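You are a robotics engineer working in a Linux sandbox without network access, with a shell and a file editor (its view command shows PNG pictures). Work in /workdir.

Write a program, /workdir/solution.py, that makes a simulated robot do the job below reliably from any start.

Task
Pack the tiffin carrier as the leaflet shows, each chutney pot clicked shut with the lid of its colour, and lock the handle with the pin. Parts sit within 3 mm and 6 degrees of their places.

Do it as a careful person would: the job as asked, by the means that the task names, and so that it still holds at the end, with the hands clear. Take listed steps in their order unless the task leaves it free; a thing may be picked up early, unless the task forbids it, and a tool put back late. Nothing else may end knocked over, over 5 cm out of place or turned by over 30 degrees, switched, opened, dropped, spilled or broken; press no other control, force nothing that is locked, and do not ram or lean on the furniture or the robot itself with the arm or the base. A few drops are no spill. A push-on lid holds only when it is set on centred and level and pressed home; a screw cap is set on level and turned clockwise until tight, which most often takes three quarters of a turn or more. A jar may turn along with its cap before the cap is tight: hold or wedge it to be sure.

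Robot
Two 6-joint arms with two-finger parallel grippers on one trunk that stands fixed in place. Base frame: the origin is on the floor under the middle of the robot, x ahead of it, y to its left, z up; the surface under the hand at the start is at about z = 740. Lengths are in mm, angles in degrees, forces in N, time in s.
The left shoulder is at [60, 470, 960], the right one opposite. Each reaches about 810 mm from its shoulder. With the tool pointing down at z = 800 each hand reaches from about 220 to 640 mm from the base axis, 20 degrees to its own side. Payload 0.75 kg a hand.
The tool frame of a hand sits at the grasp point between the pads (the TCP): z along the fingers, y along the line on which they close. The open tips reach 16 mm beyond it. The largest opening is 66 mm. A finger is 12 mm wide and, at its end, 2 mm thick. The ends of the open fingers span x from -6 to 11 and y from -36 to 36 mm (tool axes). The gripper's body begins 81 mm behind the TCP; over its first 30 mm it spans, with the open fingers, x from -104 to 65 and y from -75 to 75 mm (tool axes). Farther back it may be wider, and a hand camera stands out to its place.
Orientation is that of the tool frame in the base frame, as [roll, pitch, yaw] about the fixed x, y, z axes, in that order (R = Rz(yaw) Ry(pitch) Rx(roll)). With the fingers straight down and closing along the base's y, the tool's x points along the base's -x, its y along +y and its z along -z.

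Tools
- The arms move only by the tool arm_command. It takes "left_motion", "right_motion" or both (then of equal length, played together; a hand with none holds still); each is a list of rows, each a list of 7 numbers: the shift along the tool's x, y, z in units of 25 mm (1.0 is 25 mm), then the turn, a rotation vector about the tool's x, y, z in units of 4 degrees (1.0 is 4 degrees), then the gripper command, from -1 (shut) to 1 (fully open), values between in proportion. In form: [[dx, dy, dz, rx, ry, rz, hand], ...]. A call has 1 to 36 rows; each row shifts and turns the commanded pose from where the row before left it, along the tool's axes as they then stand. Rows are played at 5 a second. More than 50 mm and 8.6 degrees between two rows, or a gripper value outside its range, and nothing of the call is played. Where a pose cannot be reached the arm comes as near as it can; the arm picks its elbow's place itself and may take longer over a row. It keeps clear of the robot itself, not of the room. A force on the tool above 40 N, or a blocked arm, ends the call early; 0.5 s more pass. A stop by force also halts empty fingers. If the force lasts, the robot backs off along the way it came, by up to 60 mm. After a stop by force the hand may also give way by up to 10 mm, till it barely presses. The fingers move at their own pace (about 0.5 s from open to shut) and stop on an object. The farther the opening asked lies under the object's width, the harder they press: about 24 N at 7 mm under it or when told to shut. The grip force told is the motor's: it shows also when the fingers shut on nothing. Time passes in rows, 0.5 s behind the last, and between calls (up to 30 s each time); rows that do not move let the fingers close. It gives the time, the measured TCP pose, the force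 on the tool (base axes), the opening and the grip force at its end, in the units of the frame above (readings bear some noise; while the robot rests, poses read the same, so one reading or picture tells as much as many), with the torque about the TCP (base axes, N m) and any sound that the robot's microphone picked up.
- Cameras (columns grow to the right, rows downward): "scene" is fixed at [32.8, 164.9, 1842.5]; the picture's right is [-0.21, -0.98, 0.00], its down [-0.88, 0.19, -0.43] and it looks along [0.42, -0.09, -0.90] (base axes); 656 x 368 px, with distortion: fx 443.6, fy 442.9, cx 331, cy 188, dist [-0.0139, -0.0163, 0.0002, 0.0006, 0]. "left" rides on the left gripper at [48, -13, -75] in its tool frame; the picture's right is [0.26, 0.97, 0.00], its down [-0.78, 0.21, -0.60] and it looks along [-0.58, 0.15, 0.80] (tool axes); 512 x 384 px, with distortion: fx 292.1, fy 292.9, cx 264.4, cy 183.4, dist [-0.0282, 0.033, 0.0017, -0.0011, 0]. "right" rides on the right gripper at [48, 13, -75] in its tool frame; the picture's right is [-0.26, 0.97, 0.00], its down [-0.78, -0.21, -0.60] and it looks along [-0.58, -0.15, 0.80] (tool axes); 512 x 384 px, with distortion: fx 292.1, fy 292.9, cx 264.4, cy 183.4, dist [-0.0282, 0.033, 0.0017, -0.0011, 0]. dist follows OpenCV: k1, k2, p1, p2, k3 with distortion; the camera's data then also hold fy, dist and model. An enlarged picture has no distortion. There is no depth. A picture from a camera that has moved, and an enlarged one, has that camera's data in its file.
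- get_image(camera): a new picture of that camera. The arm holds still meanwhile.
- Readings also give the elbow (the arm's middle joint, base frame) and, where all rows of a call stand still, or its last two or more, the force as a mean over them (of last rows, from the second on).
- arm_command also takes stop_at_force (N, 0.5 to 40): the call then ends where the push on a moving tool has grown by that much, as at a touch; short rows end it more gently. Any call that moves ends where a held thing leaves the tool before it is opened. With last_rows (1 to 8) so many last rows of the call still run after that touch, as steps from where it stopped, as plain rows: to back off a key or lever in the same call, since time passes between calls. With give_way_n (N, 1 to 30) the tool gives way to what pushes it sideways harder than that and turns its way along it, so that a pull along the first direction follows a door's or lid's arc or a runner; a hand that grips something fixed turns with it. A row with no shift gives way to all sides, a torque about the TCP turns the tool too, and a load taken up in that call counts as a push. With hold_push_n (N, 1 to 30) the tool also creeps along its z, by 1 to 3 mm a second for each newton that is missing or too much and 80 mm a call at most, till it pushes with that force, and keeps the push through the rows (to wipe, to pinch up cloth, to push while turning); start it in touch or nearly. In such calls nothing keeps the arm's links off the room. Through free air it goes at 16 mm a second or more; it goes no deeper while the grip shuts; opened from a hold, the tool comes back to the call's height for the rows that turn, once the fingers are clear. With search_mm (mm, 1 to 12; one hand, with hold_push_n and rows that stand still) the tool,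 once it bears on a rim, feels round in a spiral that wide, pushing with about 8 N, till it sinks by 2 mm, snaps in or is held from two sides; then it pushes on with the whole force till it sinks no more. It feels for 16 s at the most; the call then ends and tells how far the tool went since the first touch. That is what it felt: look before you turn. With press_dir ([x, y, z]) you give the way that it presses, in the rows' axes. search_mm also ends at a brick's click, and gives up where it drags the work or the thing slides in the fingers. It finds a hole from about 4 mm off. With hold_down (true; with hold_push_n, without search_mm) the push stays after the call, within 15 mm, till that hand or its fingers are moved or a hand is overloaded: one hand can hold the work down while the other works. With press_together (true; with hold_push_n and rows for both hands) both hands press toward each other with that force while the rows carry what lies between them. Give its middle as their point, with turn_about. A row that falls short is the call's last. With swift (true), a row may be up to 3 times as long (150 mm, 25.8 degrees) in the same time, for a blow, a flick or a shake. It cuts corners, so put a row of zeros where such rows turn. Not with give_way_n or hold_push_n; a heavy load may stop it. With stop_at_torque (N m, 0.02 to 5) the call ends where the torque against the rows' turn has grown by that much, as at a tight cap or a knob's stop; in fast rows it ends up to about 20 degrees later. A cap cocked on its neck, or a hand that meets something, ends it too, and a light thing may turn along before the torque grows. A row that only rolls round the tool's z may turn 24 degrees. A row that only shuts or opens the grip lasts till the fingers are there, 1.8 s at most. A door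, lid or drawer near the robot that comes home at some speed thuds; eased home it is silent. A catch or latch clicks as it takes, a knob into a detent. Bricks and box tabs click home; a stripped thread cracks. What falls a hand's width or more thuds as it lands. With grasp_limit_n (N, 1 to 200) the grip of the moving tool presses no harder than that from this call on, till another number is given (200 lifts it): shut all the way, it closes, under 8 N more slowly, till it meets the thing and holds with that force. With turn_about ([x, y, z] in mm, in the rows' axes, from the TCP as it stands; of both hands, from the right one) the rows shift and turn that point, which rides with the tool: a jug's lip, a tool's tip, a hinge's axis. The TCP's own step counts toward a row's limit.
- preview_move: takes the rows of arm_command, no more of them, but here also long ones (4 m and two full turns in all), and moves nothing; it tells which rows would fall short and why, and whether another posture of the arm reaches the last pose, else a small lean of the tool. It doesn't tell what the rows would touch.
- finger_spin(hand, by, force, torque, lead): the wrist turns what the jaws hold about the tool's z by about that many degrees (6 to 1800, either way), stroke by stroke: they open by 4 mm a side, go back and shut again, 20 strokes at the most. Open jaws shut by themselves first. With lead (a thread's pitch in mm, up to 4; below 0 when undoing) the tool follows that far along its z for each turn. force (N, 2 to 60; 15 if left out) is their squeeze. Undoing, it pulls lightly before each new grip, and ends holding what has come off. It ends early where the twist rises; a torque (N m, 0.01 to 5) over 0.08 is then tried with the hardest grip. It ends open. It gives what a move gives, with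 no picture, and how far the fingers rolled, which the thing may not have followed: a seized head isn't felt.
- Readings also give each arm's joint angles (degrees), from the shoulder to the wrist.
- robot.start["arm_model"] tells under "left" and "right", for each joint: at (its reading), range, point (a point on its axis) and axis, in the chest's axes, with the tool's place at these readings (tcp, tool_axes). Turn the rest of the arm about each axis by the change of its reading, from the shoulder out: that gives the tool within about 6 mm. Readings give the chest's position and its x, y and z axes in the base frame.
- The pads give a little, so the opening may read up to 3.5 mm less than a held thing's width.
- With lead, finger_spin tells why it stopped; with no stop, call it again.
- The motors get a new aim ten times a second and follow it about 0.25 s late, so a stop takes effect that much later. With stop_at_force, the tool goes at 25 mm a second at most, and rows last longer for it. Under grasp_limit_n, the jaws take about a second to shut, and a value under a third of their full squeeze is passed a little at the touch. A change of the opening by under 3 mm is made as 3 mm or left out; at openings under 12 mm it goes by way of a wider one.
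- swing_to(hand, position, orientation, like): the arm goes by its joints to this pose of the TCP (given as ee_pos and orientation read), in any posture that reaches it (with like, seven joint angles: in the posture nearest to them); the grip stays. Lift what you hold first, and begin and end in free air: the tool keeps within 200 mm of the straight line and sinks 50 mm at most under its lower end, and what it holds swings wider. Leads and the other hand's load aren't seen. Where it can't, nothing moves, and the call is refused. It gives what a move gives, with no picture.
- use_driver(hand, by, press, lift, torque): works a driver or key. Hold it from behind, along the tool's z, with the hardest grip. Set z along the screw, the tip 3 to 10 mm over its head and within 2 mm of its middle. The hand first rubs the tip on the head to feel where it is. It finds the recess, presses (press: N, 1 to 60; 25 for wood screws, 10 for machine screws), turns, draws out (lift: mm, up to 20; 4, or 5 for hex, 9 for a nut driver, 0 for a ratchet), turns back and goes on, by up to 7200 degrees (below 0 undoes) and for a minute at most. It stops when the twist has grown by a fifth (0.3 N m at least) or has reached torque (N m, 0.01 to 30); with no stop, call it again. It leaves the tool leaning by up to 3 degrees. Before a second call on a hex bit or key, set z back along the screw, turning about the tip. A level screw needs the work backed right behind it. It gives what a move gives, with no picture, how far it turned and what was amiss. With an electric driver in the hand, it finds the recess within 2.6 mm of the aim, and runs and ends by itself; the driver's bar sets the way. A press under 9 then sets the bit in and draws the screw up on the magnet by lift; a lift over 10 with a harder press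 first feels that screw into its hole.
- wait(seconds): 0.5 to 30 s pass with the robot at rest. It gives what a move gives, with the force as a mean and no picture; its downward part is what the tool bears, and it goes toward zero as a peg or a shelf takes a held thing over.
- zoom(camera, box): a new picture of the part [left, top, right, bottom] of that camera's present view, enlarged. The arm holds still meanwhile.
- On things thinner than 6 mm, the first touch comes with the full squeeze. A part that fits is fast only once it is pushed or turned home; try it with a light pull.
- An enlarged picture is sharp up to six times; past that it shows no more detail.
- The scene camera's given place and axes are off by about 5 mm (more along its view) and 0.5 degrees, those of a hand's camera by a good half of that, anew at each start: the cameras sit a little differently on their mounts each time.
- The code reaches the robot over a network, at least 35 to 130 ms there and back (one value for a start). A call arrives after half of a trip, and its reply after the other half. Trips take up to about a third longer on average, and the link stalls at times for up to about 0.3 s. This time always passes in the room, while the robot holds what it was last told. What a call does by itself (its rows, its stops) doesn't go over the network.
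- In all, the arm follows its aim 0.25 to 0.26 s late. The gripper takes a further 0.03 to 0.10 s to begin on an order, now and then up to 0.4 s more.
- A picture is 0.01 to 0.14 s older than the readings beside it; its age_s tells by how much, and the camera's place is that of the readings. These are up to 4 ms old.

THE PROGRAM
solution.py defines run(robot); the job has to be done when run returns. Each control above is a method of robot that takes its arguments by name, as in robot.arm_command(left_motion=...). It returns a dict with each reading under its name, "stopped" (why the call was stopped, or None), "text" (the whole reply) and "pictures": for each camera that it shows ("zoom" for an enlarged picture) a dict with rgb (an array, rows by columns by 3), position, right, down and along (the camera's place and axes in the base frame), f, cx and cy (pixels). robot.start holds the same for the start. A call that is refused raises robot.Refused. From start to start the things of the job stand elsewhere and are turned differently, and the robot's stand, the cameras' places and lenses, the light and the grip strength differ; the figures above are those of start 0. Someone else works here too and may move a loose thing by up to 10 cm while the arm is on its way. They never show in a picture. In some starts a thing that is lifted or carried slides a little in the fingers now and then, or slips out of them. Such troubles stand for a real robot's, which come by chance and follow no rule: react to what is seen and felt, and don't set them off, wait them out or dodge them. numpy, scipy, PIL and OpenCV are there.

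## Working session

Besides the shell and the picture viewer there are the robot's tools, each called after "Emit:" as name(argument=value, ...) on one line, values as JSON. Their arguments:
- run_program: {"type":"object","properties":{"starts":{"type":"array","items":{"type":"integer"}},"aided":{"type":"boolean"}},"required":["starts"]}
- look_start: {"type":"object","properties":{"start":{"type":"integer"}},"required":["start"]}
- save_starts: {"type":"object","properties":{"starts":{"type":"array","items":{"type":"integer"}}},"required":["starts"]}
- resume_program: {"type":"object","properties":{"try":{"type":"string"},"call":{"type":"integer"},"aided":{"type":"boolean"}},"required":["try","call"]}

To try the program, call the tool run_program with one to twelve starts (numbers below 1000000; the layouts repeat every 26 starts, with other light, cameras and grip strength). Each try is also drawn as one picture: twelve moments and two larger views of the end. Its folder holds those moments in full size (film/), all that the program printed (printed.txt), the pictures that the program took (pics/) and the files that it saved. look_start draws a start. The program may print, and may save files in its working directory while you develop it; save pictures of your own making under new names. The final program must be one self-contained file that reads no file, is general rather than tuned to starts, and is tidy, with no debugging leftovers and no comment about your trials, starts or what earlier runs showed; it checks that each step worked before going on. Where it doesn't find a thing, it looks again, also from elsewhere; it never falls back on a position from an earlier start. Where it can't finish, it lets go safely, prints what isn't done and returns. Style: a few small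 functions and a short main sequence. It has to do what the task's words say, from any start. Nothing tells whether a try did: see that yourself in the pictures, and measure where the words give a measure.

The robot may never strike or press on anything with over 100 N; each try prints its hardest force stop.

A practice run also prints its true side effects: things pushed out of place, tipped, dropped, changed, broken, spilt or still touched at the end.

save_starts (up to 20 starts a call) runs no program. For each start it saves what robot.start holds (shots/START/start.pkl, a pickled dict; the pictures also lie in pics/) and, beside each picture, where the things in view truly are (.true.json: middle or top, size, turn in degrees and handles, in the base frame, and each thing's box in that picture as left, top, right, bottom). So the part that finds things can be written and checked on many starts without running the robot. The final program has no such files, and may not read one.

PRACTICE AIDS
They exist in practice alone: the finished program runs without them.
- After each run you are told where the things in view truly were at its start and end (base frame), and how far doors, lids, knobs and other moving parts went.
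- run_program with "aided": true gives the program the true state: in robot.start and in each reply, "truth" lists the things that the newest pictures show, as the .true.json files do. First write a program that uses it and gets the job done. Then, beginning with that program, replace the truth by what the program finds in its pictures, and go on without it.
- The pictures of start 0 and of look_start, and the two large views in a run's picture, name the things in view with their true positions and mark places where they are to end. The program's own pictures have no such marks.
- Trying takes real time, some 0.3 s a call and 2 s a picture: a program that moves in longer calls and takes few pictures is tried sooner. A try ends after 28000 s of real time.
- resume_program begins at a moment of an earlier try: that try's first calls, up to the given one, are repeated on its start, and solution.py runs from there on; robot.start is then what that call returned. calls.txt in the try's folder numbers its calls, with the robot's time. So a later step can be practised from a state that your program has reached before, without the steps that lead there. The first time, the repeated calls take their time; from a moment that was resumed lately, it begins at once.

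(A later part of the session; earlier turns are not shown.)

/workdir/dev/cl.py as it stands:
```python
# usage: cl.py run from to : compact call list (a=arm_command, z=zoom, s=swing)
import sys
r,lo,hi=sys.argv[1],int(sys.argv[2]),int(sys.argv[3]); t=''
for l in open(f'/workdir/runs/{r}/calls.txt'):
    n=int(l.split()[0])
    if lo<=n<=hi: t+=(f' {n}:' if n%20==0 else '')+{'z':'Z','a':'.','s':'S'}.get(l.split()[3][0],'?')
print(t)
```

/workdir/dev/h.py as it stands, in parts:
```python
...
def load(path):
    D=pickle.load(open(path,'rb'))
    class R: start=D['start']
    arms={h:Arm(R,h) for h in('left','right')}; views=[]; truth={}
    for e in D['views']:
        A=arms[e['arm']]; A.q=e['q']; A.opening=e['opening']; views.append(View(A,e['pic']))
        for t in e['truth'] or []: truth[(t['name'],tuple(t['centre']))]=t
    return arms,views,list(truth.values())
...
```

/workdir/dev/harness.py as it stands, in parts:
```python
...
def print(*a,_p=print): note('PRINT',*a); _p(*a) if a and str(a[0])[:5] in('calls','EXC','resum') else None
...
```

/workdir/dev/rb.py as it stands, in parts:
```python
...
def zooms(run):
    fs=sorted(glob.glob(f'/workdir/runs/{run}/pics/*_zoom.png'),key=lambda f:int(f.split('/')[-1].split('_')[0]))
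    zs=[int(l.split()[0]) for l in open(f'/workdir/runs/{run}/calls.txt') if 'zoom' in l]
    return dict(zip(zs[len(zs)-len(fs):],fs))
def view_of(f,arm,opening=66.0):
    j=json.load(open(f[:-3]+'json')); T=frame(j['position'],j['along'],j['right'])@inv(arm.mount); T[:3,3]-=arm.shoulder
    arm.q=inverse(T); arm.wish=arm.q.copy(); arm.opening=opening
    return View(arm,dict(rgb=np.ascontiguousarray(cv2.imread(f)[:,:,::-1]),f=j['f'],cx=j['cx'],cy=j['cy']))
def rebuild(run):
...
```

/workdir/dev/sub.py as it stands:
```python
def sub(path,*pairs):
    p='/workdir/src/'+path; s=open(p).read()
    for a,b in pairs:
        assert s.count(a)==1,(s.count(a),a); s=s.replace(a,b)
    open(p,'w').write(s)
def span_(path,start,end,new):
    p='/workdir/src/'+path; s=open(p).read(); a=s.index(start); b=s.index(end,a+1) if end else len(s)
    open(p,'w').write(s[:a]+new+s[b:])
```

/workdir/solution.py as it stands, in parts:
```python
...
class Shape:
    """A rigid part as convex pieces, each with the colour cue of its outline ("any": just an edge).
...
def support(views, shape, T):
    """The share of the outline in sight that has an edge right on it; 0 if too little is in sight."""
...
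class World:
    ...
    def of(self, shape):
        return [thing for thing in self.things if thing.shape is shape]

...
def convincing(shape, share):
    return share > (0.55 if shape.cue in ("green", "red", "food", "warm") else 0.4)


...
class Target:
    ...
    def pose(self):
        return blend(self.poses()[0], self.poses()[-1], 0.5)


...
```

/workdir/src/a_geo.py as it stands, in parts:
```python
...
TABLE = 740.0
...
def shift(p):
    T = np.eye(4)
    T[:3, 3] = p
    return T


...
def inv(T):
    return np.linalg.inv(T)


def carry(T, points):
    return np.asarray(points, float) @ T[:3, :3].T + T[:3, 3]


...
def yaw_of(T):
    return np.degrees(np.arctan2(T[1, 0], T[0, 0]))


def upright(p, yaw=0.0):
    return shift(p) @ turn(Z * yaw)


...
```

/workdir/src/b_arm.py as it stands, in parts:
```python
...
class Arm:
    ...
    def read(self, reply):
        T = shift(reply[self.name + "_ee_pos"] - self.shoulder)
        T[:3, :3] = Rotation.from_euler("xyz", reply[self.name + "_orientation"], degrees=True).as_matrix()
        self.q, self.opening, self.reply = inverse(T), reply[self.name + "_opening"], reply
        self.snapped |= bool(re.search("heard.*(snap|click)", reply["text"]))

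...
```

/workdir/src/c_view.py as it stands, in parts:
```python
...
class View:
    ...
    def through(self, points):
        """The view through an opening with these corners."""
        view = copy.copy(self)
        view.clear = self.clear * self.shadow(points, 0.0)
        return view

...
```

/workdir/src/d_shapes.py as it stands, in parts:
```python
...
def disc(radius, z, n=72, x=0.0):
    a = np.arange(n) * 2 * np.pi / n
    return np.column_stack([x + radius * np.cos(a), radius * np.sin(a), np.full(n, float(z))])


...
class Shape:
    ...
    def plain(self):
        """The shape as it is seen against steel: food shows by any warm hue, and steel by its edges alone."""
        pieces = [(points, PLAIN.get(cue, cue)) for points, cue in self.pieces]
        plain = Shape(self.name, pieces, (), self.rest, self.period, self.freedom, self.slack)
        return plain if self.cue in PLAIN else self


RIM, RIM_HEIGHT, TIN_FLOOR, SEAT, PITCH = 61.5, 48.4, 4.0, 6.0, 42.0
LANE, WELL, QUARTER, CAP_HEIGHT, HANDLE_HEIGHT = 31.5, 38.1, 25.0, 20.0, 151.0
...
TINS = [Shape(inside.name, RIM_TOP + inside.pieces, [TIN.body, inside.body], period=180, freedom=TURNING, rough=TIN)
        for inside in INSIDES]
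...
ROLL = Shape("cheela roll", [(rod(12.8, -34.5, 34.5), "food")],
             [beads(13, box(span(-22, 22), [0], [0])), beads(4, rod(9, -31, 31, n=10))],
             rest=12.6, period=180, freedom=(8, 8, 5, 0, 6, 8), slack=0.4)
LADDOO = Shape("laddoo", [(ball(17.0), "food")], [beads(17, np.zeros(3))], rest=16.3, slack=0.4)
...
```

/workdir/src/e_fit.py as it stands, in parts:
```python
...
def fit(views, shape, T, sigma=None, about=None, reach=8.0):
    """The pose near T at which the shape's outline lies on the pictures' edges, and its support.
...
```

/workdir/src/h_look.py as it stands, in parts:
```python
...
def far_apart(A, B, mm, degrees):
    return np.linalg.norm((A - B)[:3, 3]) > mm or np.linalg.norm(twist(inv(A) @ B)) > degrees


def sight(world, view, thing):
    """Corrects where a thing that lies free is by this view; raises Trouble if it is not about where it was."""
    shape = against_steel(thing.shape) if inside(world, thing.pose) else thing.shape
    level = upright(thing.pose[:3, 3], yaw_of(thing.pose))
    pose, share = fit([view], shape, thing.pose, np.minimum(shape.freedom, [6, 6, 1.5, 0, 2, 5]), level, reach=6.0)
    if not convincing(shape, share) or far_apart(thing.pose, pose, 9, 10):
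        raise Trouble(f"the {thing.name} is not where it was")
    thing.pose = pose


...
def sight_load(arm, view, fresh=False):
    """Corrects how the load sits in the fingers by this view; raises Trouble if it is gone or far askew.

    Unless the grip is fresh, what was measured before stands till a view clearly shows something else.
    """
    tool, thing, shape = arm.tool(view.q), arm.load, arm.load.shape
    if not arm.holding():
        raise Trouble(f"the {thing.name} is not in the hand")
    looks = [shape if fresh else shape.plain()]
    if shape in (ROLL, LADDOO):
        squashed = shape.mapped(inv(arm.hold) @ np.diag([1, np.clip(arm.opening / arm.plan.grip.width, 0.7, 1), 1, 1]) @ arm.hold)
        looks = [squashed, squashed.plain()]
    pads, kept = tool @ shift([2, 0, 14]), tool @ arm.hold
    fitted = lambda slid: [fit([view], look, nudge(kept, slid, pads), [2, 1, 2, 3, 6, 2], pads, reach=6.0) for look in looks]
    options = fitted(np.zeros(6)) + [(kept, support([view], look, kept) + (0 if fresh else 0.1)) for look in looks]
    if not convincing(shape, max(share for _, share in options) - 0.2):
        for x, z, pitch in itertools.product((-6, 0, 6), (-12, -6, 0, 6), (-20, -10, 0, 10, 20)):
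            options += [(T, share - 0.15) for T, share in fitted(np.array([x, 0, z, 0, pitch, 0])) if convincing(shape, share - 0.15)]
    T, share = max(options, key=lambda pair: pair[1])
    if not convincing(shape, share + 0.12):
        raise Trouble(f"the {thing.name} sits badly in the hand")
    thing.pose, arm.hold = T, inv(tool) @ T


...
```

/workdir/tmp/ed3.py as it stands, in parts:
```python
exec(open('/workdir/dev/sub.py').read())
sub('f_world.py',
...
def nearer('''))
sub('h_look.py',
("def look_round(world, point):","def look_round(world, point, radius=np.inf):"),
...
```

View /workdir/tmp/a.png

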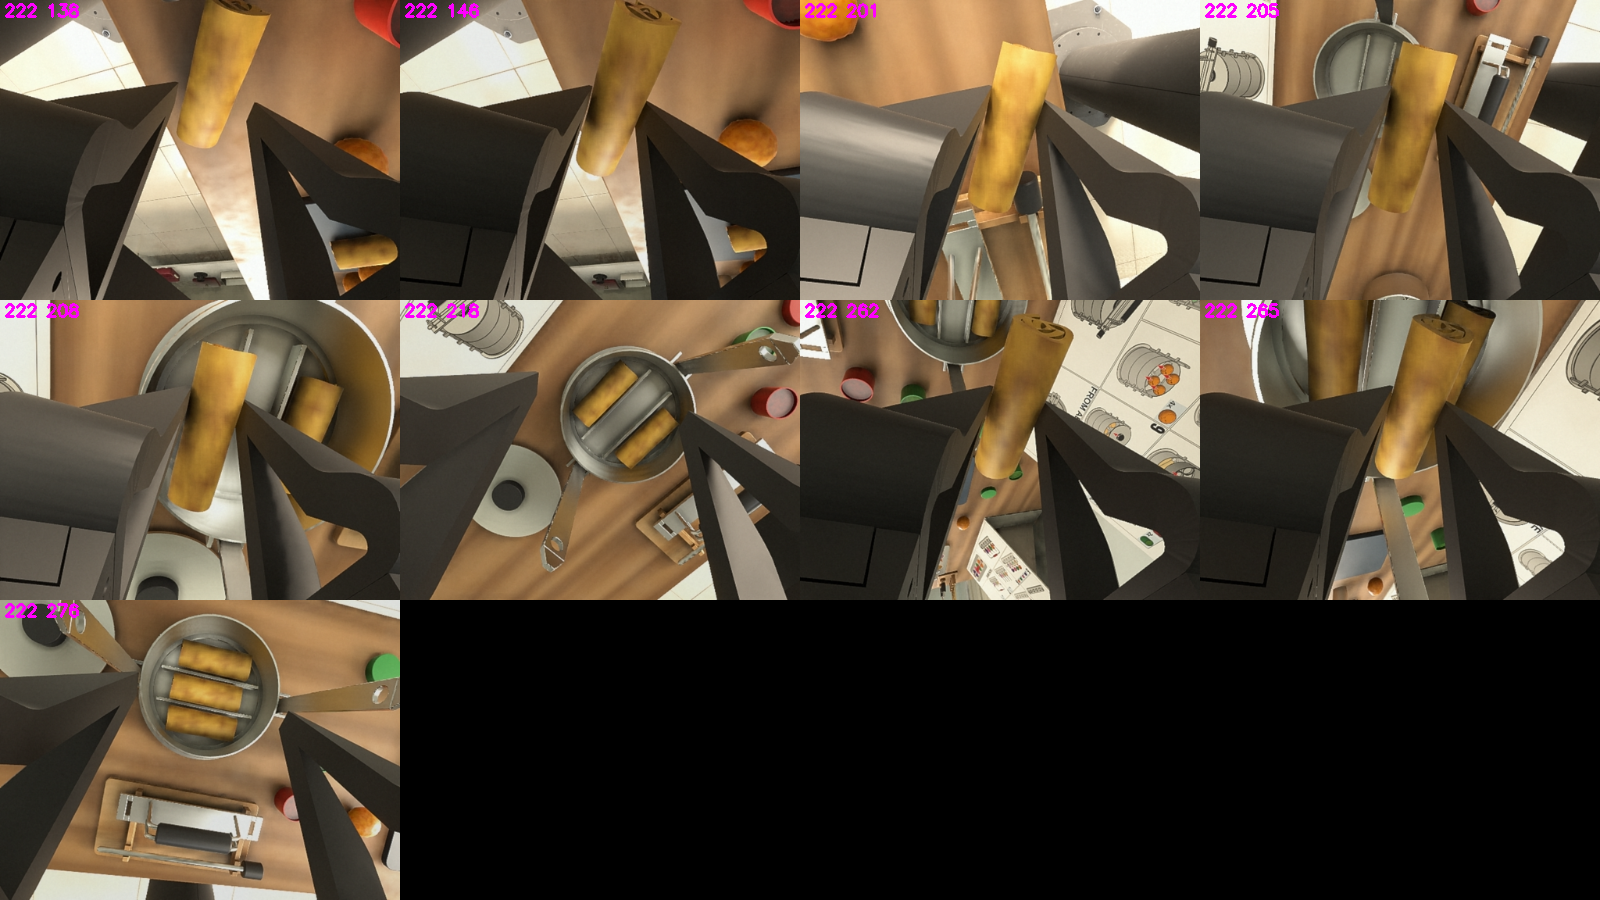

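```bash
cd /workdir; cat > tmp/t5.py <<'E'
__name__='x'
exec(open('/workdir/dev/rb.py').read())
np.set_printoptions(precision=1,suppress=True)
import re
for st in sys.argv[1:]:
    r=f'040_start{st}'
    w=rebuild(r); Zs=zooms(r); arm=w.packer; C=w.carrier.pose
    rows={}
    for k,f in Zs.items():
        if k<100: continue
        j=json.load(open(f[:-3]+'json')); e=np.array(j['position'])
        if np.linalg.norm((e-C[:3,3])[:2])>90 or e[2]<940: continue
        v=view_of(f,arm)
        for n,z,sh,spots in ((0,6,ROLL,[(0,y) for y in (LANE,-LANE,0)]),(2,90,LADDOO,list(itertools.product((-25,25),repeat=2)))):
            if not (200<v.eye[2]-TABLE-z-20<275) or (n==0)!=(k<420): continue
            T0=rows.get('T',C)
            T,s=max((fit([v],TINS[n],upright([T0[0,3]+dx,T0[1,3]+dy,TABLE+z],yaw_of(T0)),[6,6,1,0,0,4],reach=8.0) for dx,dy in ((0,0),(-14,10),(-14,-12),(-10,0))),key=lambda p:p[1])
            if s<0.6: continue
            rows['T']=T; vv=v.through(carry(T,disc(RIM-3,RIM_HEIGHT))); out=[]
            for x,y in spots:
                G=T@shift([x,y,TIN_FLOOR+sh.rest]); P,s2=fit([vv],sh.plain(),G,[4,4,0.5,0,0,3*(n==0)],reach=7.0)
                out.append((inv(G)@P)[:2,3].round(1).tolist() if s2>0.55 else None)
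            if all(out): rows[n]=(k,out)
    print(st,rows.get(0),rows.get(2),flush=True)
E
(timeout 560 python3 tmp/t5.py 222 208 209 213 215 > tmp/o1.txt 2>&1 &); timeout 560 python3 tmp/t5.py 217 219 225 228; sleep 60; cat tmp/o1.txt
```

```text
217 (305, [[-0.9, -1.3], [-0.2, 1.0], [-0.0, -0.7]]) (911, [[-0.8, -2.4], [0.5, 0.1], [0.1, -0.2], [-0.1, -1.7]])
219 (283, [[1.3, -0.6], [-0.5, 0.8], [0.8, -0.4]]) (998, [[-1.7, -0.6], [-0.9, -0.5], [-1.5, -0.1], [-0.4, -1.4]])
225 (274, [[1.2, -1.1], [-0.5, -0.6], [1.7, -0.8]]) (921, [[-0.8, -0.1], [-0.9, -0.6], [0.5, -1.5], [-1.3, -1.2]])
228 (294, [[0.8, -1.1], [0.5, 0.5], [0.6, 1.2]]) (949, [[-1.2, -1.2], [-0.0, -0.8], [-1.4, -0.5], [-1.0, -0.9]])
222 (276, [[0.6, 0.5], [-0.7, -0.1], [1.7, -0.1]]) (1133, [[-1.4, -2.4], [0.3, -0.4], [0.5, -1.4], [0.7, -1.0]])
208 (332, [[-0.3, -1.2], [-0.4, 0.7], [-1.7, -0.7]]) (999, [[-1.6, -0.9], [-0.6, -0.5], [-2.4, -0.7], [-1.4, 0.2]])
209 (293, [[-0.1, -1.2], [-0.1, 0.3], [1.0, -0.0]]) (812, [[-0.7, -0.7], [-0.3, 0.6], [-0.1, 1.2], [0.5, -0.6]])
213 (272, [[-1.1, -0.8], [1.0, 1.6], [1.1, -0.5]]) (925, [[-0.6, -1.4], [0.6, -0.8], [-1.2, -0.4], [-0.4, -1.8]])
215 (277, [[1.6, -0.6], [1.9, 0.6], [0.8, -0.3]]) (897, [[-0.4, 0.4], [-0.3, -0.0], [-0.2, -0.5], [-0.3, -1.2]])
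```

```bash
cd /workdir; python3 - <<'E'
exec(open('dev/sub.py').read())
sub('h_look.py',
('''def sight(world, view, thing):
''','''def despite_glare(view, shape, T, share):
    """The support of a small part's pose, with its bare edges making up for colour that glare washes out."""
    bare = Shape(shape.name, [(points, "any") for points, _ in shape.pieces], slack=shape.slack)
    return max(share, support([view], bare, T) - 0.3) if shape.small and share > 0.3 else share


def sight(world, view, thing):
'''),
("    if not convincing(shape, share) or far_apart(thing.pose, pose, 9, 10):",
 "    if not convincing(shape, despite_glare(view, shape, pose, share)) or far_apart(thing.pose, pose, 9, 10):"),
("    if not convincing(shape, share + 0.12):",
 "    if not convincing(shape, despite_glare(view, looks[0], T, share) + 0.12):"))
E
cat src/[a-y]_*.py > solution.py
cat > tmp/t6.py <<'E'
__name__='x'
exec(open('/workdir/dev/rb.py').read())
np.set_printoptions(precision=1,suppress=True)
r='040_start211'
w=rebuild(r); Zs=zooms(r); arm=w.packer
th=min(w.of(ROLL),key=lambda t:np.linalg.norm(t.pose[:2,3]-[358,-109])); P0=th.pose
def tr(v,P):
    th.pose=P
    try: sight(w,v,th); return np.round((th.pose-P0)[:3,3],1).tolist()
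    except Trouble: return 'rejected'
for k in (106,240,288,384): print(k,tr(view_of(Zs[k],arm),P0))
v=view_of(Zs[240],arm)
for d in ([5,0,0],[-5,0,0],[0,4,0],[12,0,0],[-12,0,0],[20,0,0],[-20,0,0],[40,0,0],[0,12,0],[0,-12,0],[0,25,0],[0,-25,0]): print(d,tr(v,P0@shift(d)))
E
python3 tmp/t6.py
```

```text
106 [0.4, 0.3, -0.0]
240 [0.0, -0.1, -0.0]
288 [-0.4, -0.7, 0.0]
384 [0.2, -0.1, -0.0]
[5, 0, 0] [-0.1, -0.2, -0.1]
[-5, 0, 0] [0.2, -0.1, 0.1]
[0, 4, 0] [-0.1, -0.2, -0.1]
[12, 0, 0] rejected
[-12, 0, 0] [9.4, -1.8, 0.0]
[20, 0, 0] rejected
[-20, 0, 0] rejected
[40, 0, 0] rejected
[0, 12, 0] rejected
[0, -12, 0] rejected
[0, 25, 0] rejected
[0, -25, 0] rejected
```

```bash
cd /workdir; timeout 400 python3 dev/mock.py 3 0.03 4 2>&1 | grep -v TIGHT | tail -3; cp solution.py bak/final_e.py; cp -r src bak/src_041
```

```text
the laddoo is not to be seen in its place
The carrier is packed and its handle is locked.
1094 calls 2788.8 s 152.76403665542603
```

Emit:
run_program(starts=[211,237,210,212,214,216,218,220,221,223,227,229], aided=false)

```text
start 211: the program ran to its end; ended at 3319 s after 1021 calls; force stops 0; side effects: none; picture: runs/041_start211/film.png
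truly, at the start (base frame, mm): tiffin carrier middle [481.0, 177.0, 827.0], turned -88.0 degrees; ribbed tin middle [364.0, 365.0, 764.0], turned -90.0 degrees; three well tin middle [335.0, 547.0, 764.0], turned -94.0 degrees; quartered tin middle [540.0, 537.0, 764.0], turned 35.0 degrees; cheela roll middle [552.0, -40.0, 753.0], turned -108.0 degrees; cheela roll middle [358.0, -109.0, 761.0], turned 170.0 degrees; cheela roll middle [301.0, -181.0, 761.0], turned -153.0 degrees; laddoo middle [332.0, -280.0, 756.0], turned 40.0 degrees; laddoo middle [588.0, -117.0, 756.0], turned 126.0 degrees; laddoo middle [505.0, -210.0, 764.0], turned -90.0 degrees; laddoo middle [637.0, -263.0, 756.0], turned -77.0 degrees; green chutney pot middle [413.0, 55.0, 753.0], turned 3.0 degrees; red chutney pot middle [478.0, 56.0, 753.0], turned 98.0 degrees; green chutney pot middle [319.0, -28.0, 753.0], turned -161.0 degrees; tiffin lid middle [507.0, 354.0, 749.0], turned -87.0 degrees; carrying handle middle [339.0, 157.0, 786.0], turned -92.0 degrees
truly, at the end (base frame, mm): tiffin carrier middle [481.0, 175.0, 827.0], turned -87.0 degrees; ribbed tin middle [481.0, 176.0, 770.0], turned -87.0 degrees; three well tin middle [481.0, 176.0, 812.0], turned 93.0 degrees; quartered tin middle [482.0, 175.0, 854.0], turned -87.0 degrees; cheela roll middle [481.0, 176.0, 763.0], turned -87.0 degrees; red chutney pot middle [480.0, 176.0, 805.0], turned 109.0 degrees; tiffin lid middle [483.0, 176.0, 881.0], turned -74.0 degrees; carrying handle middle [480.0, 176.0, 917.0], turned -87.0 degrees; tiffin pin middle [482.0, 164.0, 898.0], turned -176.0 degrees; green pot lid middle [482.0, 138.0, 817.0], turned 158.0 degrees; green pot lid middle [478.0, 215.0, 817.0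], turned 32.0 degrees; bow handle middle [368.0, -615.0, 804.0], turned -90.0 degrees; holed deck middle [322.0, -615.0, 762.0], turned -90.0 degrees; purple kulfi mould middle [370.0, -415.0, 782.0], turned -90.0 degrees; deck rest middle [340.0, -615.0, 752.0], turned -90.0 degrees; green kulfi mould middle [370.0, -340.0, 782.0], turned -90.0 degrees
the green lid is not where it was
The carrier is packed and its handle is locked.

start 237: the program ran to its end; ended at 3112 s after 948 calls; force stops 0; side effects: none; picture: runs/041_start237/film.png
truly, at the start (base frame, mm): tiffin carrier middle [481.0, 177.0, 827.0], turned -88.0 degrees; ribbed tin middle [364.0, 365.0, 764.0], turned -90.0 degrees; three well tin middle [335.0, 547.0, 764.0], turned -94.0 degrees; quartered tin middle [540.0, 536.0, 764.0], turned 35.0 degrees; cheela roll middle [552.0, -40.0, 753.0], turned -109.0 degrees; cheela roll middle [358.0, -109.0, 761.0], turned 170.0 degrees; cheela roll middle [301.0, -181.0, 761.0], turned -153.0 degrees; laddoo middle [332.0, -280.0, 756.0], turned 40.0 degrees; laddoo middle [588.0, -117.0, 756.0], turned 126.0 degrees; laddoo middle [505.0, -210.0, 764.0], turned -90.0 degrees; laddoo middle [637.0, -263.0, 756.0], turned -77.0 degrees; green chutney pot middle [413.0, 55.0, 753.0], turned 3.0 degrees; red chutney pot middle [478.0, 56.0, 753.0], turned 98.0 degrees; green chutney pot middle [319.0, -28.0, 753.0], turned -161.0 degrees; tiffin lid middle [507.0, 354.0, 749.0], turned -87.0 degrees; carrying handle middle [339.0, 157.0, 786.0], turned -92.0 degrees
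truly, at the end (base frame, mm): tiffin carrier middle [481.0, 176.0, 827.0], turned -88.0 degrees; ribbed tin middle [481.0, 177.0, 770.0], turned -88.0 degrees; three well tin middle [481.0, 177.0, 812.0], turned 92.0 degrees; quartered tin middle [481.0, 177.0, 854.0], turned -88.0 degrees; cheela roll middle [449.0, 175.0, 763.0], turned -88.0 degrees; green chutney pot middle [481.0, 139.0, 805.0], turned -63.0 degrees; green chutney pot middle [479.0, 216.0, 805.0], turned -9.0 degrees; tiffin lid middle [482.0, 177.0, 881.0], turned -85.0 degrees; carrying handle middle [481.0, 177.0, 917.0], turned -87.0 degrees; tiffin pin middle [482.0, 166.0, 898.0], turned -177.0 degrees; red pot lid middle [480.0, 178.0, 817.0], turned 93.0 degrees; bow handle middle [368.0, -615.0, 804.0], turned -90.0 degrees; holed deck middle [322.0, -615.0, 762.0], turned -90.0 degrees; purple kulfi mould middle [370.0, -415.0, 782.0], turned -90.0 degrees; deck rest middle [340.0, -615.0, 752.0], turned -90.0 degrees; green kulfi mould middle [370.0, -340.0, 782.0], turned -90.0 degrees
The carrier is packed and its handle is locked.

start 210: the program ran to its end; ended at 3824 s after 1169 calls; force stops 0; side effects: none; picture: runs/041_start210/film.png
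truly, at the start (base frame, mm): tiffin carrier middle [487.0, 76.0, 827.0], turned -93.0 degrees; ribbed tin middle [360.0, 260.0, 764.0], turned -90.0 degrees; three well tin middle [376.0, 463.0, 764.0], turned -88.0 degrees; quartered tin middle [555.0, 456.0, 764.0], turned -172.0 degrees; cheela roll middle [274.0, -194.0, 753.0], turned -97.0 degrees; cheela roll middle [400.0, -271.0, 761.0], turned -94.0 degrees; cheela roll middle [426.0, -362.0, 758.0], turned -52.0 degrees; laddoo middle [335.0, -310.0, 764.0], turned -90.0 degrees; laddoo middle [684.0, -335.0, 756.0], turned -80.0 degrees; laddoo middle [505.0, -310.0, 764.0], turned -90.0 degrees; laddoo middle [547.0, -123.0, 756.0], turned -140.0 degrees; green chutney pot middle [373.0, -76.0, 753.0], turned 161.0 degrees; red chutney pot middle [550.0, -39.0, 753.0], turned -104.0 degrees; green chutney pot middle [305.0, -64.0, 753.0], turned -65.0 degrees; tiffin lid middle [516.0, 273.0, 749.0], turned -94.0 degrees; carrying handle middle [350.0, 63.0, 786.0], turned -97.0 degrees
truly, at the end (base frame, mm): tiffin carrier middle [488.0, 71.0, 827.0], turned -91.0 degrees; ribbed tin middle [488.0, 71.0, 770.0], turned -91.0 degrees; three well tin middle [488.0, 70.0, 812.0], turned 90.0 degrees; quartered tin middle [489.0, 69.0, 854.0], turned 89.0 degrees; green chutney pot middle [488.0, 109.0, 805.0], turned -50.0 degrees; tiffin lid middle [489.0, 70.0, 881.0], turned 105.0 degrees; carrying handle middle [487.0, 72.0, 917.0], turned -91.0 degrees; tiffin pin middle [488.0, 60.0, 898.0], turned 179.0 degrees; red pot lid middle [488.0, 71.0, 817.0], turned -107.0 degrees; green pot lid middle [488.0, 32.0, 817.0], turned -69.0 degrees; purple kulfi mould middle [370.0, -515.0, 782.0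], turned -90.0 degrees; bow handle middle [368.0, -715.0, 804.0], turned -90.0 degrees; green kulfi mould middle [370.0, -440.0, 782.0], turned -90.0 degrees; orange kulfi mould middle [465.0, -515.0, 782.0], turned -90.0 degrees; holed deck middle [322.0, -715.0, 762.0], turned -90.0 degrees; steamer plate middle [378.0, 663.0, 751.0], turned -90.0 degrees
the right arm stopped: stopped in row 5 (right hand): the held thing left the tool; the commanded pose is now the measured one
The carrier is packed and its handle is locked.

start 212: the program ran to its end; ended at 4015 s after 1221 calls; force stops 0; side effects: none; picture: runs/041_start212/film.png
truly, at the start (base frame, mm): tiffin carrier middle [559.0, 73.0, 827.0], turned -87.0 degrees; ribbed tin middle [390.0, 261.0, 764.0], turned -87.0 degrees; three well tin middle [495.0, 445.0, 764.0], turned -83.0 degrees; quartered tin middle [672.0, 412.0, 764.0], turned -98.0 degrees; cheela roll middle [335.0, -214.0, 760.0], turned -167.0 degrees; cheela roll middle [626.0, -392.0, 753.0], turned 79.0 degrees; cheela roll middle [649.0, -233.0, 753.0], turned 167.0 degrees; laddoo middle [345.0, -408.0, 756.0], turned 109.0 degrees; laddoo middle [454.0, -313.0, 764.0], turned -88.0 degrees; laddoo middle [548.0, -309.0, 764.0], turned -88.0 degrees; laddoo middle [552.0, -225.0, 764.0], turned -88.0 degrees; green chutney pot middle [434.0, -126.0, 753.0], turned -89.0 degrees; red chutney pot middle [732.0, -278.0, 753.0], turned 37.0 degrees; green chutney pot middle [345.0, -108.0, 753.0], turned 23.0 degrees; tiffin lid middle [550.0, 241.0, 749.0], turned -80.0 degrees; carrying handle middle [405.0, 51.0, 786.0], turned -87.0 degrees
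truly, at the end (base frame, mm): tiffin carrier middle [522.0, 91.0, 827.0], turned -89.0 degrees; ribbed tin middle [522.0, 91.0, 770.0], turned 92.0 degrees; three well tin middle [522.0, 92.0, 812.0], turned -88.0 degrees; quartered tin middle [523.0, 92.0, 854.0], turned -88.0 degrees; green chutney pot middle [521.0, 130.0, 805.0], turned 92.0 degrees; tiffin lid middle [523.0, 92.0, 881.0], turned -68.0 degrees; carrying handle middle [522.0, 91.0, 917.0], turned -90.0 degrees; tiffin pin middle [523.0, 81.0, 898.0], turned -179.0 degrees; purple kulfi mould middle [420.0, -515.0, 782.0], turned -90.0 degrees; green kulfi mould middle [420.0, -440.0, 782.0], turned -90.0 degrees; bow handle middle [418.0, -715.0, 804.0], turned -90.0 degrees; holed deck middle [372.0, -715.0, 762.0], turned -90.0 degrees; steamer plate middle [428.0, 663.0, 751.0], turned -90.0 degrees; orange kulfi mould middle [515.0, -515.0, 782.0], turned -90.0 degrees; deck rest middle [390.0, -715.0, 752.0], turned -90.0 degrees; pink kulfi mould middle [515.0, -440.0, 782.0], turned -90.0 degrees
the red lid is not where it was
The carrier is packed and its handle is locked.

start 214: the program ran to its end; ended at 3534 s after 1356 calls; force stops 0; side effects: tf tin2 on the floor; picture: runs/041_start214/film.png
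truly, at the start (base frame, mm): tiffin carrier middle [482.0, 139.0, 827.0], turned -90.0 degrees; ribbed tin middle [345.0, 326.0, 764.0], turned -54.0 degrees; three well tin middle [370.0, 518.0, 764.0], turned -88.0 degrees; quartered tin middle [692.0, 412.0, 764.0], turned -7.0 degrees; cheela roll middle [320.0, -330.0, 753.0], turned -10.0 degrees; cheela roll middle [421.0, -164.0, 761.0], turned -38.0 degrees; cheela roll middle [505.0, -180.0, 761.0], turned -7.0 degrees; laddoo middle [326.0, -254.0, 764.0], turned -91.0 degrees; laddoo middle [430.0, -332.0, 756.0], turned -67.0 degrees; laddoo middle [445.0, -66.0, 756.0], turned 78.0 degrees; laddoo middle [610.0, -211.0, 756.0], turned -93.0 degrees; green chutney pot middle [330.0, -60.0, 753.0], turned -80.0 degrees; red chutney pot middle [388.0, -38.0, 753.0], turned -78.0 degrees; green chutney pot middle [457.0, 13.0, 753.0], turned 84.0 degrees; tiffin lid middle [518.0, 302.0, 749.0], turned -90.0 degrees; carrying handle middle [360.0, 109.0, 786.0], turned -90.0 degrees
truly, at the end (base frame, mm): tiffin carrier middle [482.0, 139.0, 827.0], turned -89.0 degrees; ribbed tin middle [482.0, 140.0, 770.0], turned -89.0 degrees; three well tin middle [481.0, 140.0, 812.0], turned 91.0 degrees; quartered tin middle [687.0, 684.0, 24.0], turned -31.0 degrees; cheela roll middle [451.0, 138.0, 763.0], turned 91.0 degrees; laddoo middle [326.0, -254.0, 764.0], turned -91.0 degrees; laddoo middle [430.0, -332.0, 756.0], turned -67.0 degrees; laddoo middle [445.0, -66.0, 756.0], turned 78.0 degrees; laddoo middle [610.0, -211.0, 756.0], turned -93.0 degrees; green chutney pot middle [481.0, 102.0, 805.0], turned -113.0 degrees; red chutney pot middle [481.0, 140.0, 805.0], turned -88.0 degrees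; tiffin lid middle [518.0, 302.0, 749.0], turned -90.0 degrees; carrying handle middle [360.0, 109.0, 786.0], turned -90.0 degrees; tiffin pin middle [311.0, 109.0, 763.0], turned 0.0 degrees; green pot lid middle [481.0, 102.0, 817.0], turned 155.0 degrees; red pot lid middle [481.0, 140.0, 817.0], turned 61.0 degrees
the left arm stopped: stopped in row 4 (left hand): the held thing left the tool; the commanded pose is now the measured one
the quartered tin is not in sight
the quartered tin is not in sight
the quartered tin is not in sight
the quartered tin is not in sight
the quartered tin is not in sight
the quartered tin is not in sight
the quartered tin is not in sight
Stopped: the quartered tin could not be packed. Not packed: quartered tin, tiffin lid, handle, pin, laddoo, laddoo, laddoo, laddoo

start 216: the program ran to its end; ended at 3067 s after 961 calls; force stops 0; side effects: none; picture: runs/041_start216/film.png
truly, at the start (base frame, mm): tiffin carrier middle [479.0, 241.0, 827.0], turned -94.0 degrees; ribbed tin middle [356.0, 415.0, 764.0], turned -87.0 degrees; three well tin middle [362.0, 628.0, 764.0], turned -91.0 degrees; quartered tin middle [549.0, 579.0, 764.0], turned 91.0 degrees; cheela roll middle [362.0, -251.0, 753.0], turned 36.0 degrees; cheela roll middle [403.0, -145.0, 761.0], turned -170.0 degrees; cheela roll middle [469.0, -82.0, 761.0], turned 19.0 degrees; laddoo middle [305.0, -165.0, 764.0], turned -91.0 degrees; laddoo middle [529.0, 16.0, 756.0], turned 174.0 degrees; laddoo middle [475.0, -169.0, 764.0], turned -91.0 degrees; laddoo middle [458.0, 26.0, 756.0], turned 111.0 degrees; green chutney pot middle [394.0, 21.0, 753.0], turned -89.0 degrees; red chutney pot middle [340.0, 63.0, 753.0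], turned -104.0 degrees; green chutney pot middle [273.0, 26.0, 753.0], turned -32.0 degrees; tiffin lid middle [518.0, 402.0, 749.0], turned -90.0 degrees; carrying handle middle [344.0, 216.0, 786.0], turned -87.0 degrees
truly, at the end (base frame, mm): tiffin carrier middle [474.0, 235.0, 827.0], turned -90.0 degrees; ribbed tin middle [473.0, 235.0, 770.0], turned -91.0 degrees; three well tin middle [474.0, 235.0, 812.0], turned 90.0 degrees; quartered tin middle [473.0, 234.0, 854.0], turned -90.0 degrees; laddoo middle [449.0, 208.0, 850.0], turned 63.0 degrees; laddoo middle [499.0, 209.0, 850.0], turned 112.0 degrees; green chutney pot middle [473.0, 196.0, 805.0], turned -131.0 degrees; red chutney pot middle [473.0, 235.0, 805.0], turned -115.0 degrees; tiffin lid middle [473.0, 234.0, 881.0], turned -110.0 degrees; carrying handle middle [473.0, 236.0, 917.0], turned -90.0 degrees; tiffin pin middle [474.0, 224.0, 898.0], turned 180.0 degrees; green pot lid middle [473.0, 196.0, 817.0], turned -168.0 degrees; bow handle middle [368.0, -565.0, 804.0], turned -90.0 degrees; holed deck middle [322.0, -565.0, 762.0], turned -90.0 degrees; deck rest middle [340.0, -565.0, 752.0], turned -90.0 degrees; purple kulfi mould middle [370.0, -365.0, 782.0], turned -90.0 degrees
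the green pot is not where it was
the pin missed a hole
The carrier is packed and its handle is locked.

start 218: the program ran to its end; ended at 3654 s after 1085 calls; force stops 0; side effects: none; picture: runs/041_start218/film.png
truly, at the start (base frame, mm): tiffin carrier middle [527.0, 235.0, 827.0], turned -91.0 degrees; ribbed tin middle [411.0, 439.0, 764.0], turned -86.0 degrees; three well tin middle [501.0, 617.0, 764.0], turned -97.0 degrees; quartered tin middle [745.0, 557.0, 764.0], turned 79.0 degrees; cheela roll middle [506.0, -185.0, 761.0], turned -137.0 degrees; cheela roll middle [605.0, 48.0, 753.0], turned -113.0 degrees; cheela roll middle [343.0, -240.0, 753.0], turned -176.0 degrees; laddoo middle [385.0, -160.0, 764.0], turned -90.0 degrees; laddoo middle [541.0, 16.0, 756.0], turned -150.0 degrees; laddoo middle [661.0, -71.0, 756.0], turned 133.0 degrees; laddoo middle [562.0, -76.0, 764.0], turned -90.0 degrees; green chutney pot middle [314.0, -84.0, 753.0], turned -147.0 degrees; red chutney pot middle [418.0, 101.0, 753.0], turned -81.0 degrees; green chutney pot middle [358.0, 84.0, 753.0], turned 155.0 degrees; tiffin lid middle [569.0, 414.0, 749.0], turned -86.0 degrees; carrying handle middle [384.0, 235.0, 786.0], turned -91.0 degrees
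truly, at the end (base frame, mm): tiffin carrier middle [504.0, 212.0, 827.0], turned -86.0 degrees; ribbed tin middle [504.0, 212.0, 770.0], turned -87.0 degrees; three well tin middle [505.0, 212.0, 812.0], turned 94.0 degrees; quartered tin middle [504.0, 212.0, 854.0], turned 94.0 degrees; red chutney pot middle [506.0, 212.0, 805.0], turned -98.0 degrees; tiffin lid middle [503.0, 212.0, 881.0], turned -113.0 degrees; carrying handle middle [503.0, 213.0, 917.0], turned -86.0 degrees; tiffin pin middle [505.0, 201.0, 898.0], turned -176.0 degrees; green pot lid middle [503.0, 250.0, 817.0], turned -100.0 degrees; bow handle middle [418.0, -565.0, 804.0], turned -90.0 degrees; holed deck middle [372.0, -565.0, 762.0], turned -90.0 degrees; deck rest middle [390.0, -565.0, 752.0], turned -90.0 degrees; purple kulfi mould middle [420.0, -365.0, 782.0], turned -90.0 degrees; green kulfi mould middle [420.0, -290.0, 782.0], turned -90.0 degrees; orange kulfi mould middle [515.0, -365.0, 782.0], turned -90.0 degrees; kulfi rack base middle [525.0, -565.0, 753.0], turned -90.0 degrees
the green pot is not where it was
no grip reaches the quartered tin
the pin missed a hole
the pin missed a hole
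the pin missed a hole
the pin missed a hole
The carrier is packed and its handle is locked.

start 220: the program ran to its end; ended at 3687 s after 1138 calls; force stops 0; side effects: none; picture: runs/041_start220/film.png
truly, at the start (base frame, mm): tiffin carrier middle [539.0, 135.0, 827.0], turned -85.0 degrees; ribbed tin middle [414.0, 309.0, 764.0], turned -87.0 degrees; three well tin middle [389.0, 516.0, 764.0], turned -94.0 degrees; quartered tin middle [700.0, 499.0, 764.0], turned 80.0 degrees; cheela roll middle [431.0, -166.0, 761.0], turned 122.0 degrees; cheela roll middle [501.0, 13.0, 753.0], turned 13.0 degrees; cheela roll middle [544.0, -146.0, 761.0], turned -40.0 degrees; laddoo middle [385.0, -260.0, 764.0], turned -90.0 degrees; laddoo middle [672.0, -320.0, 756.0], turned -147.0 degrees; laddoo middle [728.0, -212.0, 756.0], turned -110.0 degrees; laddoo middle [644.0, -199.0, 756.0], turned 121.0 degrees; green chutney pot middle [472.0, -334.0, 753.0], turned 68.0 degrees; red chutney pot middle [444.0, -42.0, 753.0], turned 1.0 degrees; green chutney pot middle [350.0, -60.0, 753.0], turned -156.0 degrees; tiffin lid middle [569.0, 325.0, 749.0], turned -88.0 degrees; carrying handle middle [410.0, 109.0, 786.0], turned -90.0 degrees
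truly, at the end (base frame, mm): tiffin carrier middle [538.0, 131.0, 827.0], turned -87.0 degrees; ribbed tin middle [537.0, 132.0, 770.0], turned -87.0 degrees; three well tin middle [538.0, 131.0, 812.0], turned 93.0 degrees; quartered tin middle [537.0, 131.0, 854.0], turned 92.0 degrees; cheela roll middle [568.0, 134.0, 763.0], turned -88.0 degrees; cheela roll middle [507.0, 131.0, 763.0], turned -87.0 degrees; laddoo middle [562.0, 156.0, 850.0], turned -178.0 degrees; red chutney pot middle [537.0, 131.0, 805.0], turned -26.0 degrees; green chutney pot middle [539.0, 93.0, 805.0], turned 176.0 degrees; tiffin lid middle [538.0, 132.0, 881.0], turned -116.0 degrees; carrying handle middle [538.0, 132.0, 917.0], turned -87.0 degrees; tiffin pin middle [538.0, 123.0, 898.0], turned -176.0 degrees; green pot lid middle [535.0, 170.0, 817.0], turned 132.0 degrees; bow handle middle [418.0, -665.0, 804.0], turned -90.0 degrees; purple kulfi mould middle [420.0, -465.0, 782.0], turned -90.0 degrees; holed deck middle [372.0, -665.0, 762.0], turned -90.0 degrees
the ribbed tin sits badly in the hand
the ribbed tin sits badly in the hand
the left arm stopped: stopped in row 5 (left hand): the held thing left the tool; the commanded pose is now the measured one
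the pin missed a hole
The carrier is packed and its handle is locked.

start 221: the program ran to its end; ended at 3992 s after 1183 calls; force stops 0; side effects: none; picture: runs/041_start221/film.png
truly, at the start (base frame, mm): tiffin carrier middle [545.0, 167.0, 827.0], turned -94.0 degrees; ribbed tin middle [388.0, 351.0, 764.0], turned -92.0 degrees; three well tin middle [457.0, 563.0, 764.0], turned 92.0 degrees; quartered tin middle [642.0, 547.0, 764.0], turned -110.0 degrees; cheela roll middle [561.0, -246.0, 761.0], turned 111.0 degrees; cheela roll middle [577.0, -34.0, 753.0], turned -58.0 degrees; cheela roll middle [363.0, -128.0, 761.0], turned 164.0 degrees; laddoo middle [365.0, -243.0, 764.0], turned -91.0 degrees; laddoo middle [440.0, -244.0, 764.0], turned -91.0 degrees; laddoo middle [673.0, -85.0, 756.0], turned -174.0 degrees; laddoo middle [543.0, -162.0, 764.0], turned -91.0 degrees; green chutney pot middle [477.0, -24.0, 753.0], turned -1.0 degrees; red chutney pot middle [362.0, 29.0, 753.0], turned 145.0 degrees; green chutney pot middle [400.0, -33.0, 753.0], turned -94.0 degrees; tiffin lid middle [545.0, 338.0, 749.0], turned -81.0 degrees; carrying handle middle [410.0, 159.0, 786.0], turned -90.0 degrees
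truly, at the end (base frame, mm): tiffin carrier middle [545.0, 166.0, 827.0], turned -92.0 degrees; ribbed tin middle [545.0, 166.0, 770.0], turned -92.0 degrees; three well tin middle [545.0, 166.0, 812.0], turned -92.0 degrees; quartered tin middle [545.0, 165.0, 854.0], turned -92.0 degrees; cheela roll middle [577.0, 165.0, 763.0], turned -92.0 degrees; cheela roll middle [512.0, 168.0, 763.0], turned 88.0 degrees; laddoo middle [573.0, 189.0, 850.0], turned 5.0 degrees; laddoo middle [521.0, 190.0, 850.0], turned -26.0 degrees; green chutney pot middle [546.0, 204.0, 805.0], turned 136.0 degrees; red chutney pot middle [545.0, 166.0, 805.0], turned 132.0 degrees; tiffin lid middle [545.0, 165.0, 881.0], turned -93.0 degrees; carrying handle middle [546.0, 166.0, 917.0], turned -92.0 degrees; tiffin pin middle [544.0, 155.0, 898.0], turned 178.0 degrees; red pot lid middle [545.0, 166.0, 817.0], turned -69.0 degrees; green pot lid middle [546.0, 204.0, 817.0], turned -124.0 degrees; bow handle middle [418.0, -615.0, 804.0], turned -90.0 degrees
the pin missed a hole
The carrier is packed and its handle is locked.

start 223: the program ran to its end; ended at 3292 s after 1012 calls; force stops 0; side effects: none; picture: runs/041_start223/film.png
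truly, at the start (base frame, mm): tiffin carrier middle [540.0, 218.0, 827.0], turned -84.0 degrees; ribbed tin middle [424.0, 420.0, 764.0], turned -90.0 degrees; three well tin middle [401.0, 586.0, 764.0], turned -173.0 degrees; quartered tin middle [595.0, 598.0, 764.0], turned -22.0 degrees; cheela roll middle [577.0, 58.0, 753.0], turned -81.0 degrees; cheela roll middle [348.0, -246.0, 753.0], turned 138.0 degrees; cheela roll middle [611.0, -32.0, 753.0], turned 76.0 degrees; laddoo middle [385.0, -160.0, 764.0], turned -90.0 degrees; laddoo middle [460.0, -160.0, 764.0], turned -90.0 degrees; laddoo middle [660.0, -182.0, 756.0], turned 168.0 degrees; laddoo middle [675.0, -84.0, 756.0], turned -173.0 degrees; green chutney pot middle [446.0, 28.0, 753.0], turned -67.0 degrees; red chutney pot middle [450.0, 98.0, 753.0], turned -86.0 degrees; green chutney pot middle [376.0, 20.0, 753.0], turned -86.0 degrees; tiffin lid middle [568.0, 394.0, 749.0], turned -90.0 degrees; carrying handle middle [395.0, 213.0, 786.0], turned -96.0 degrees
truly, at the end (base frame, mm): tiffin carrier middle [526.0, 190.0, 827.0], turned -79.0 degrees; ribbed tin middle [526.0, 190.0, 770.0], turned -80.0 degrees; three well tin middle [526.0, 190.0, 812.0], turned 100.0 degrees; quartered tin middle [526.0, 190.0, 854.0], turned -80.0 degrees; cheela roll middle [495.0, 184.0, 763.0], turned -79.0 degrees; cheela roll middle [557.0, 195.0, 763.0], turned -80.0 degrees; green chutney pot middle [519.0, 228.0, 805.0], turned 76.0 degrees; red chutney pot middle [525.0, 190.0, 805.0], turned -37.0 degrees; tiffin lid middle [527.0, 189.0, 881.0], turned -99.0 degrees; carrying handle middle [525.0, 191.0, 917.0], turned -79.0 degrees; tiffin pin middle [529.0, 178.0, 898.0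], turned -169.0 degrees; green pot lid middle [533.0, 151.0, 817.0], turned 102.0 degrees; red pot lid middle [525.0, 190.0, 817.0], turned -117.0 degrees; bow handle middle [418.0, -565.0, 804.0], turned -90.0 degrees; holed deck middle [372.0, -565.0, 762.0], turned -90.0 degrees; deck rest middle [390.0, -565.0, 752.0], turned -90.0 degrees
the red lid is not where it was
The carrier is packed and its handle is locked.

start 227: the program ran to its end; ended at 4416 s after 1311 calls; force stops 0; side effects: none; picture: runs/041_start227/film.png
truly, at the start (base frame, mm): tiffin carrier middle [496.0, 140.0, 827.0], turned -88.0 degrees; ribbed tin middle [369.0, 311.0, 764.0], turned -87.0 degrees; three well tin middle [382.0, 484.0, 764.0], turned -88.0 degrees; quartered tin middle [544.0, 493.0, 764.0], turned -101.0 degrees; cheela roll middle [371.0, -58.0, 753.0], turned -93.0 degrees; cheela roll middle [426.0, -142.0, 761.0], turned -76.0 degrees; cheela roll middle [469.0, -300.0, 761.0], turned 111.0 degrees; laddoo middle [307.0, -275.0, 764.0], turned -89.0 degrees; laddoo middle [382.0, -274.0, 764.0], turned -89.0 degrees; laddoo middle [546.0, -402.0, 756.0], turned 168.0 degrees; laddoo middle [483.0, -189.0, 764.0], turned -89.0 degrees; green chutney pot middle [306.0, -81.0, 753.0], turned 87.0 degrees; red chutney pot middle [449.0, 8.0, 753.0], turned 179.0 degrees; green chutney pot middle [437.0, -58.0, 753.0], turned -117.0 degrees; tiffin lid middle [520.0, 302.0, 749.0], turned -90.0 degrees; carrying handle middle [356.0, 102.0, 786.0], turned -88.0 degrees
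truly, at the end (base frame, mm): tiffin carrier middle [498.0, 139.0, 827.0], turned -87.0 degrees; ribbed tin middle [497.0, 139.0, 770.0], turned -87.0 degrees; three well tin middle [497.0, 138.0, 812.0], turned 93.0 degrees; quartered tin middle [497.0, 138.0, 854.0], turned 93.0 degrees; cheela roll middle [465.0, 138.0, 763.0], turned -87.0 degrees; red chutney pot middle [497.0, 139.0, 805.0], turned 113.0 degrees; green chutney pot middle [495.0, 177.0, 805.0], turned 36.0 degrees; tiffin lid middle [497.0, 138.0, 881.0], turned -78.0 degrees; carrying handle middle [497.0, 140.0, 917.0], turned -87.0 degrees; tiffin pin middle [499.0, 127.0, 898.0], turned -177.0 degrees; bow handle middle [368.0, -665.0, 804.0], turned -90.0 degrees; purple kulfi mould middle [370.0, -465.0, 782.0], turned -90.0 degrees; holed deck middle [322.0, -665.0, 762.0], turned -90.0 degrees; green kulfi mould middle [370.0, -390.0, 782.0], turned -90.0 degrees; deck rest middle [340.0, -665.0, 752.0], turned -90.0 degrees; orange kulfi mould middle [465.0, -465.0, 782.0], turned -90.0 degrees
the right arm stopped: stopped in row 6 (right hand): the held thing left the tool; the commanded pose is now the measured one
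the laddoo is not in the hand
the left arm stopped: stopped in row 18 (left hand): the held thing left the tool; the commanded pose is now the measured one
the pin missed a hole
The carrier is packed and its handle is locked.

start 229: the program ran to its end; ended at 3504 s after 1054 calls; force stops 0; side effects: none; picture: runs/041_start229/film.png
truly, at the start (base frame, mm): tiffin carrier middle [480.0, 193.0, 827.0], turned -92.0 degrees; ribbed tin middle [360.0, 360.0, 764.0], turned -90.0 degrees; three well tin middle [361.0, 571.0, 764.0], turned -18.0 degrees; quartered tin middle [600.0, 550.0, 764.0], turned -78.0 degrees; cheela roll middle [478.0, -29.0, 753.0], turned -46.0 degrees; cheela roll middle [371.0, -132.0, 761.0], turned 145.0 degrees; cheela roll middle [478.0, 61.0, 753.0], turned 25.0 degrees; laddoo middle [335.0, -210.0, 764.0], turned -90.0 degrees; laddoo middle [410.0, -210.0, 764.0], turned -90.0 degrees; laddoo middle [460.0, -281.0, 756.0], turned -87.0 degrees; laddoo middle [512.0, -126.0, 764.0], turned -90.0 degrees; green chutney pot middle [407.0, -16.0, 753.0], turned -69.0 degrees; red chutney pot middle [407.0, 44.0, 753.0], turned -83.0 degrees; green chutney pot middle [345.0, -2.0, 753.0], turned -57.0 degrees; tiffin lid middle [520.0, 354.0, 749.0], turned -85.0 degrees; carrying handle middle [343.0, 158.0, 786.0], turned -87.0 degrees
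truly, at the end (base frame, mm): tiffin carrier middle [479.0, 191.0, 827.0], turned -92.0 degrees; ribbed tin middle [479.0, 192.0, 770.0], turned 88.0 degrees; three well tin middle [479.0, 191.0, 812.0], turned -92.0 degrees; quartered tin middle [480.0, 191.0, 854.0], turned -92.0 degrees; cheela roll middle [512.0, 190.0, 763.0], turned -92.0 degrees; cheela roll middle [448.0, 191.0, 763.0], turned -92.0 degrees; green chutney pot middle [479.0, 230.0, 805.0], turned 67.0 degrees; red chutney pot middle [478.0, 192.0, 805.0], turned -155.0 degrees; green chutney pot middle [477.0, 153.0, 805.0], turned -110.0 degrees; tiffin lid middle [479.0, 192.0, 881.0], turned -107.0 degrees; carrying handle middle [478.0, 192.0, 917.0], turned -92.0 degrees; tiffin pin middle [479.0, 179.0, 898.0], turned 178.0 degrees; bow handle middle [368.0, -615.0, 804.0], turned -90.0 degrees; holed deck middle [322.0, -615.0, 762.0], turned -90.0 degrees; purple kulfi mould middle [370.0, -415.0, 782.0], turned -90.0 degrees; deck rest middle [340.0, -615.0, 752.0], turned -90.0 degrees
The carrier is packed and its handle is locked.
```

```bash
cd /workdir; python3 dev/cl.py 041_start214 560 720; python3 - <<'E'
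L=[l.split() for l in open('/workdir/runs/041_start214/calls.txt')]
print(' '.join(f"{L[i][0]}:{float(L[i][1])-float(L[i-1][1]):.1f}{L[i][3][0]}" for i in range(590,660)))
E
ls runs/041_start214/film
```

```text
 560:S.............Z..S.Z 580:..Z.....Z..S.Z.....Z 600:..S.Z..Z....Z..S.Z.Z 620:.........Z..S....... 640:........Z.S.Z..Z.... 660:Z.S.Z.Z............. 680:.......Z..Z.S.Z..... 700:Z....Z.S.Z.Z........ 720:.
591:0.8s 592:5.0a 593:0.1z 594:6.7a 595:1.1a 596:2.4a 597:1.6a 598:1.1a 599:0.1z 600:6.9a 601:6.0a 602:0.8s 603:4.9a 604:0.1z 605:6.0a 606:5.0a 607:0.0z 608:5.6a 609:1.6a 610:1.8a 611:1.5a 612:0.1z 613:8.0a 614:2.2a 615:0.8s 616:4.9a 617:0.1z 618:7.4a 619:0.1z 620:5.2a 621:5.0a 622:5.0a 623:5.5a 624:1.0a 625:1.8a 626:3.4a 627:3.5a 628:1.2a 629:0.0z 630:6.5a 631:2.6a 632:0.8s 633:5.0a 634:7.0a 635:4.9a 636:5.0a 637:5.0a 638:5.0a 639:4.9a 640:5.0a 641:5.0a 642:5.6a 643:3.0a 644:1.8a 645:3.0a 646:2.5a 647:1.4a 648:0.1z 649:7.0a 650:0.8s 651:5.0a 652:0.0z 653:6.0a 654:5.0a 655:0.1z 656:5.8a 657:1.2a 658:1.7a 659:1.6a 660:0.1z
00_0s.png
01_54s.png
02_173s.png
03_288s.png
04_456s.png
05_894s.png
06_1110s.png
07_1532s.png
08_1899s.png
09_2342s.png
10_3208s.png
11_3534s.png
```

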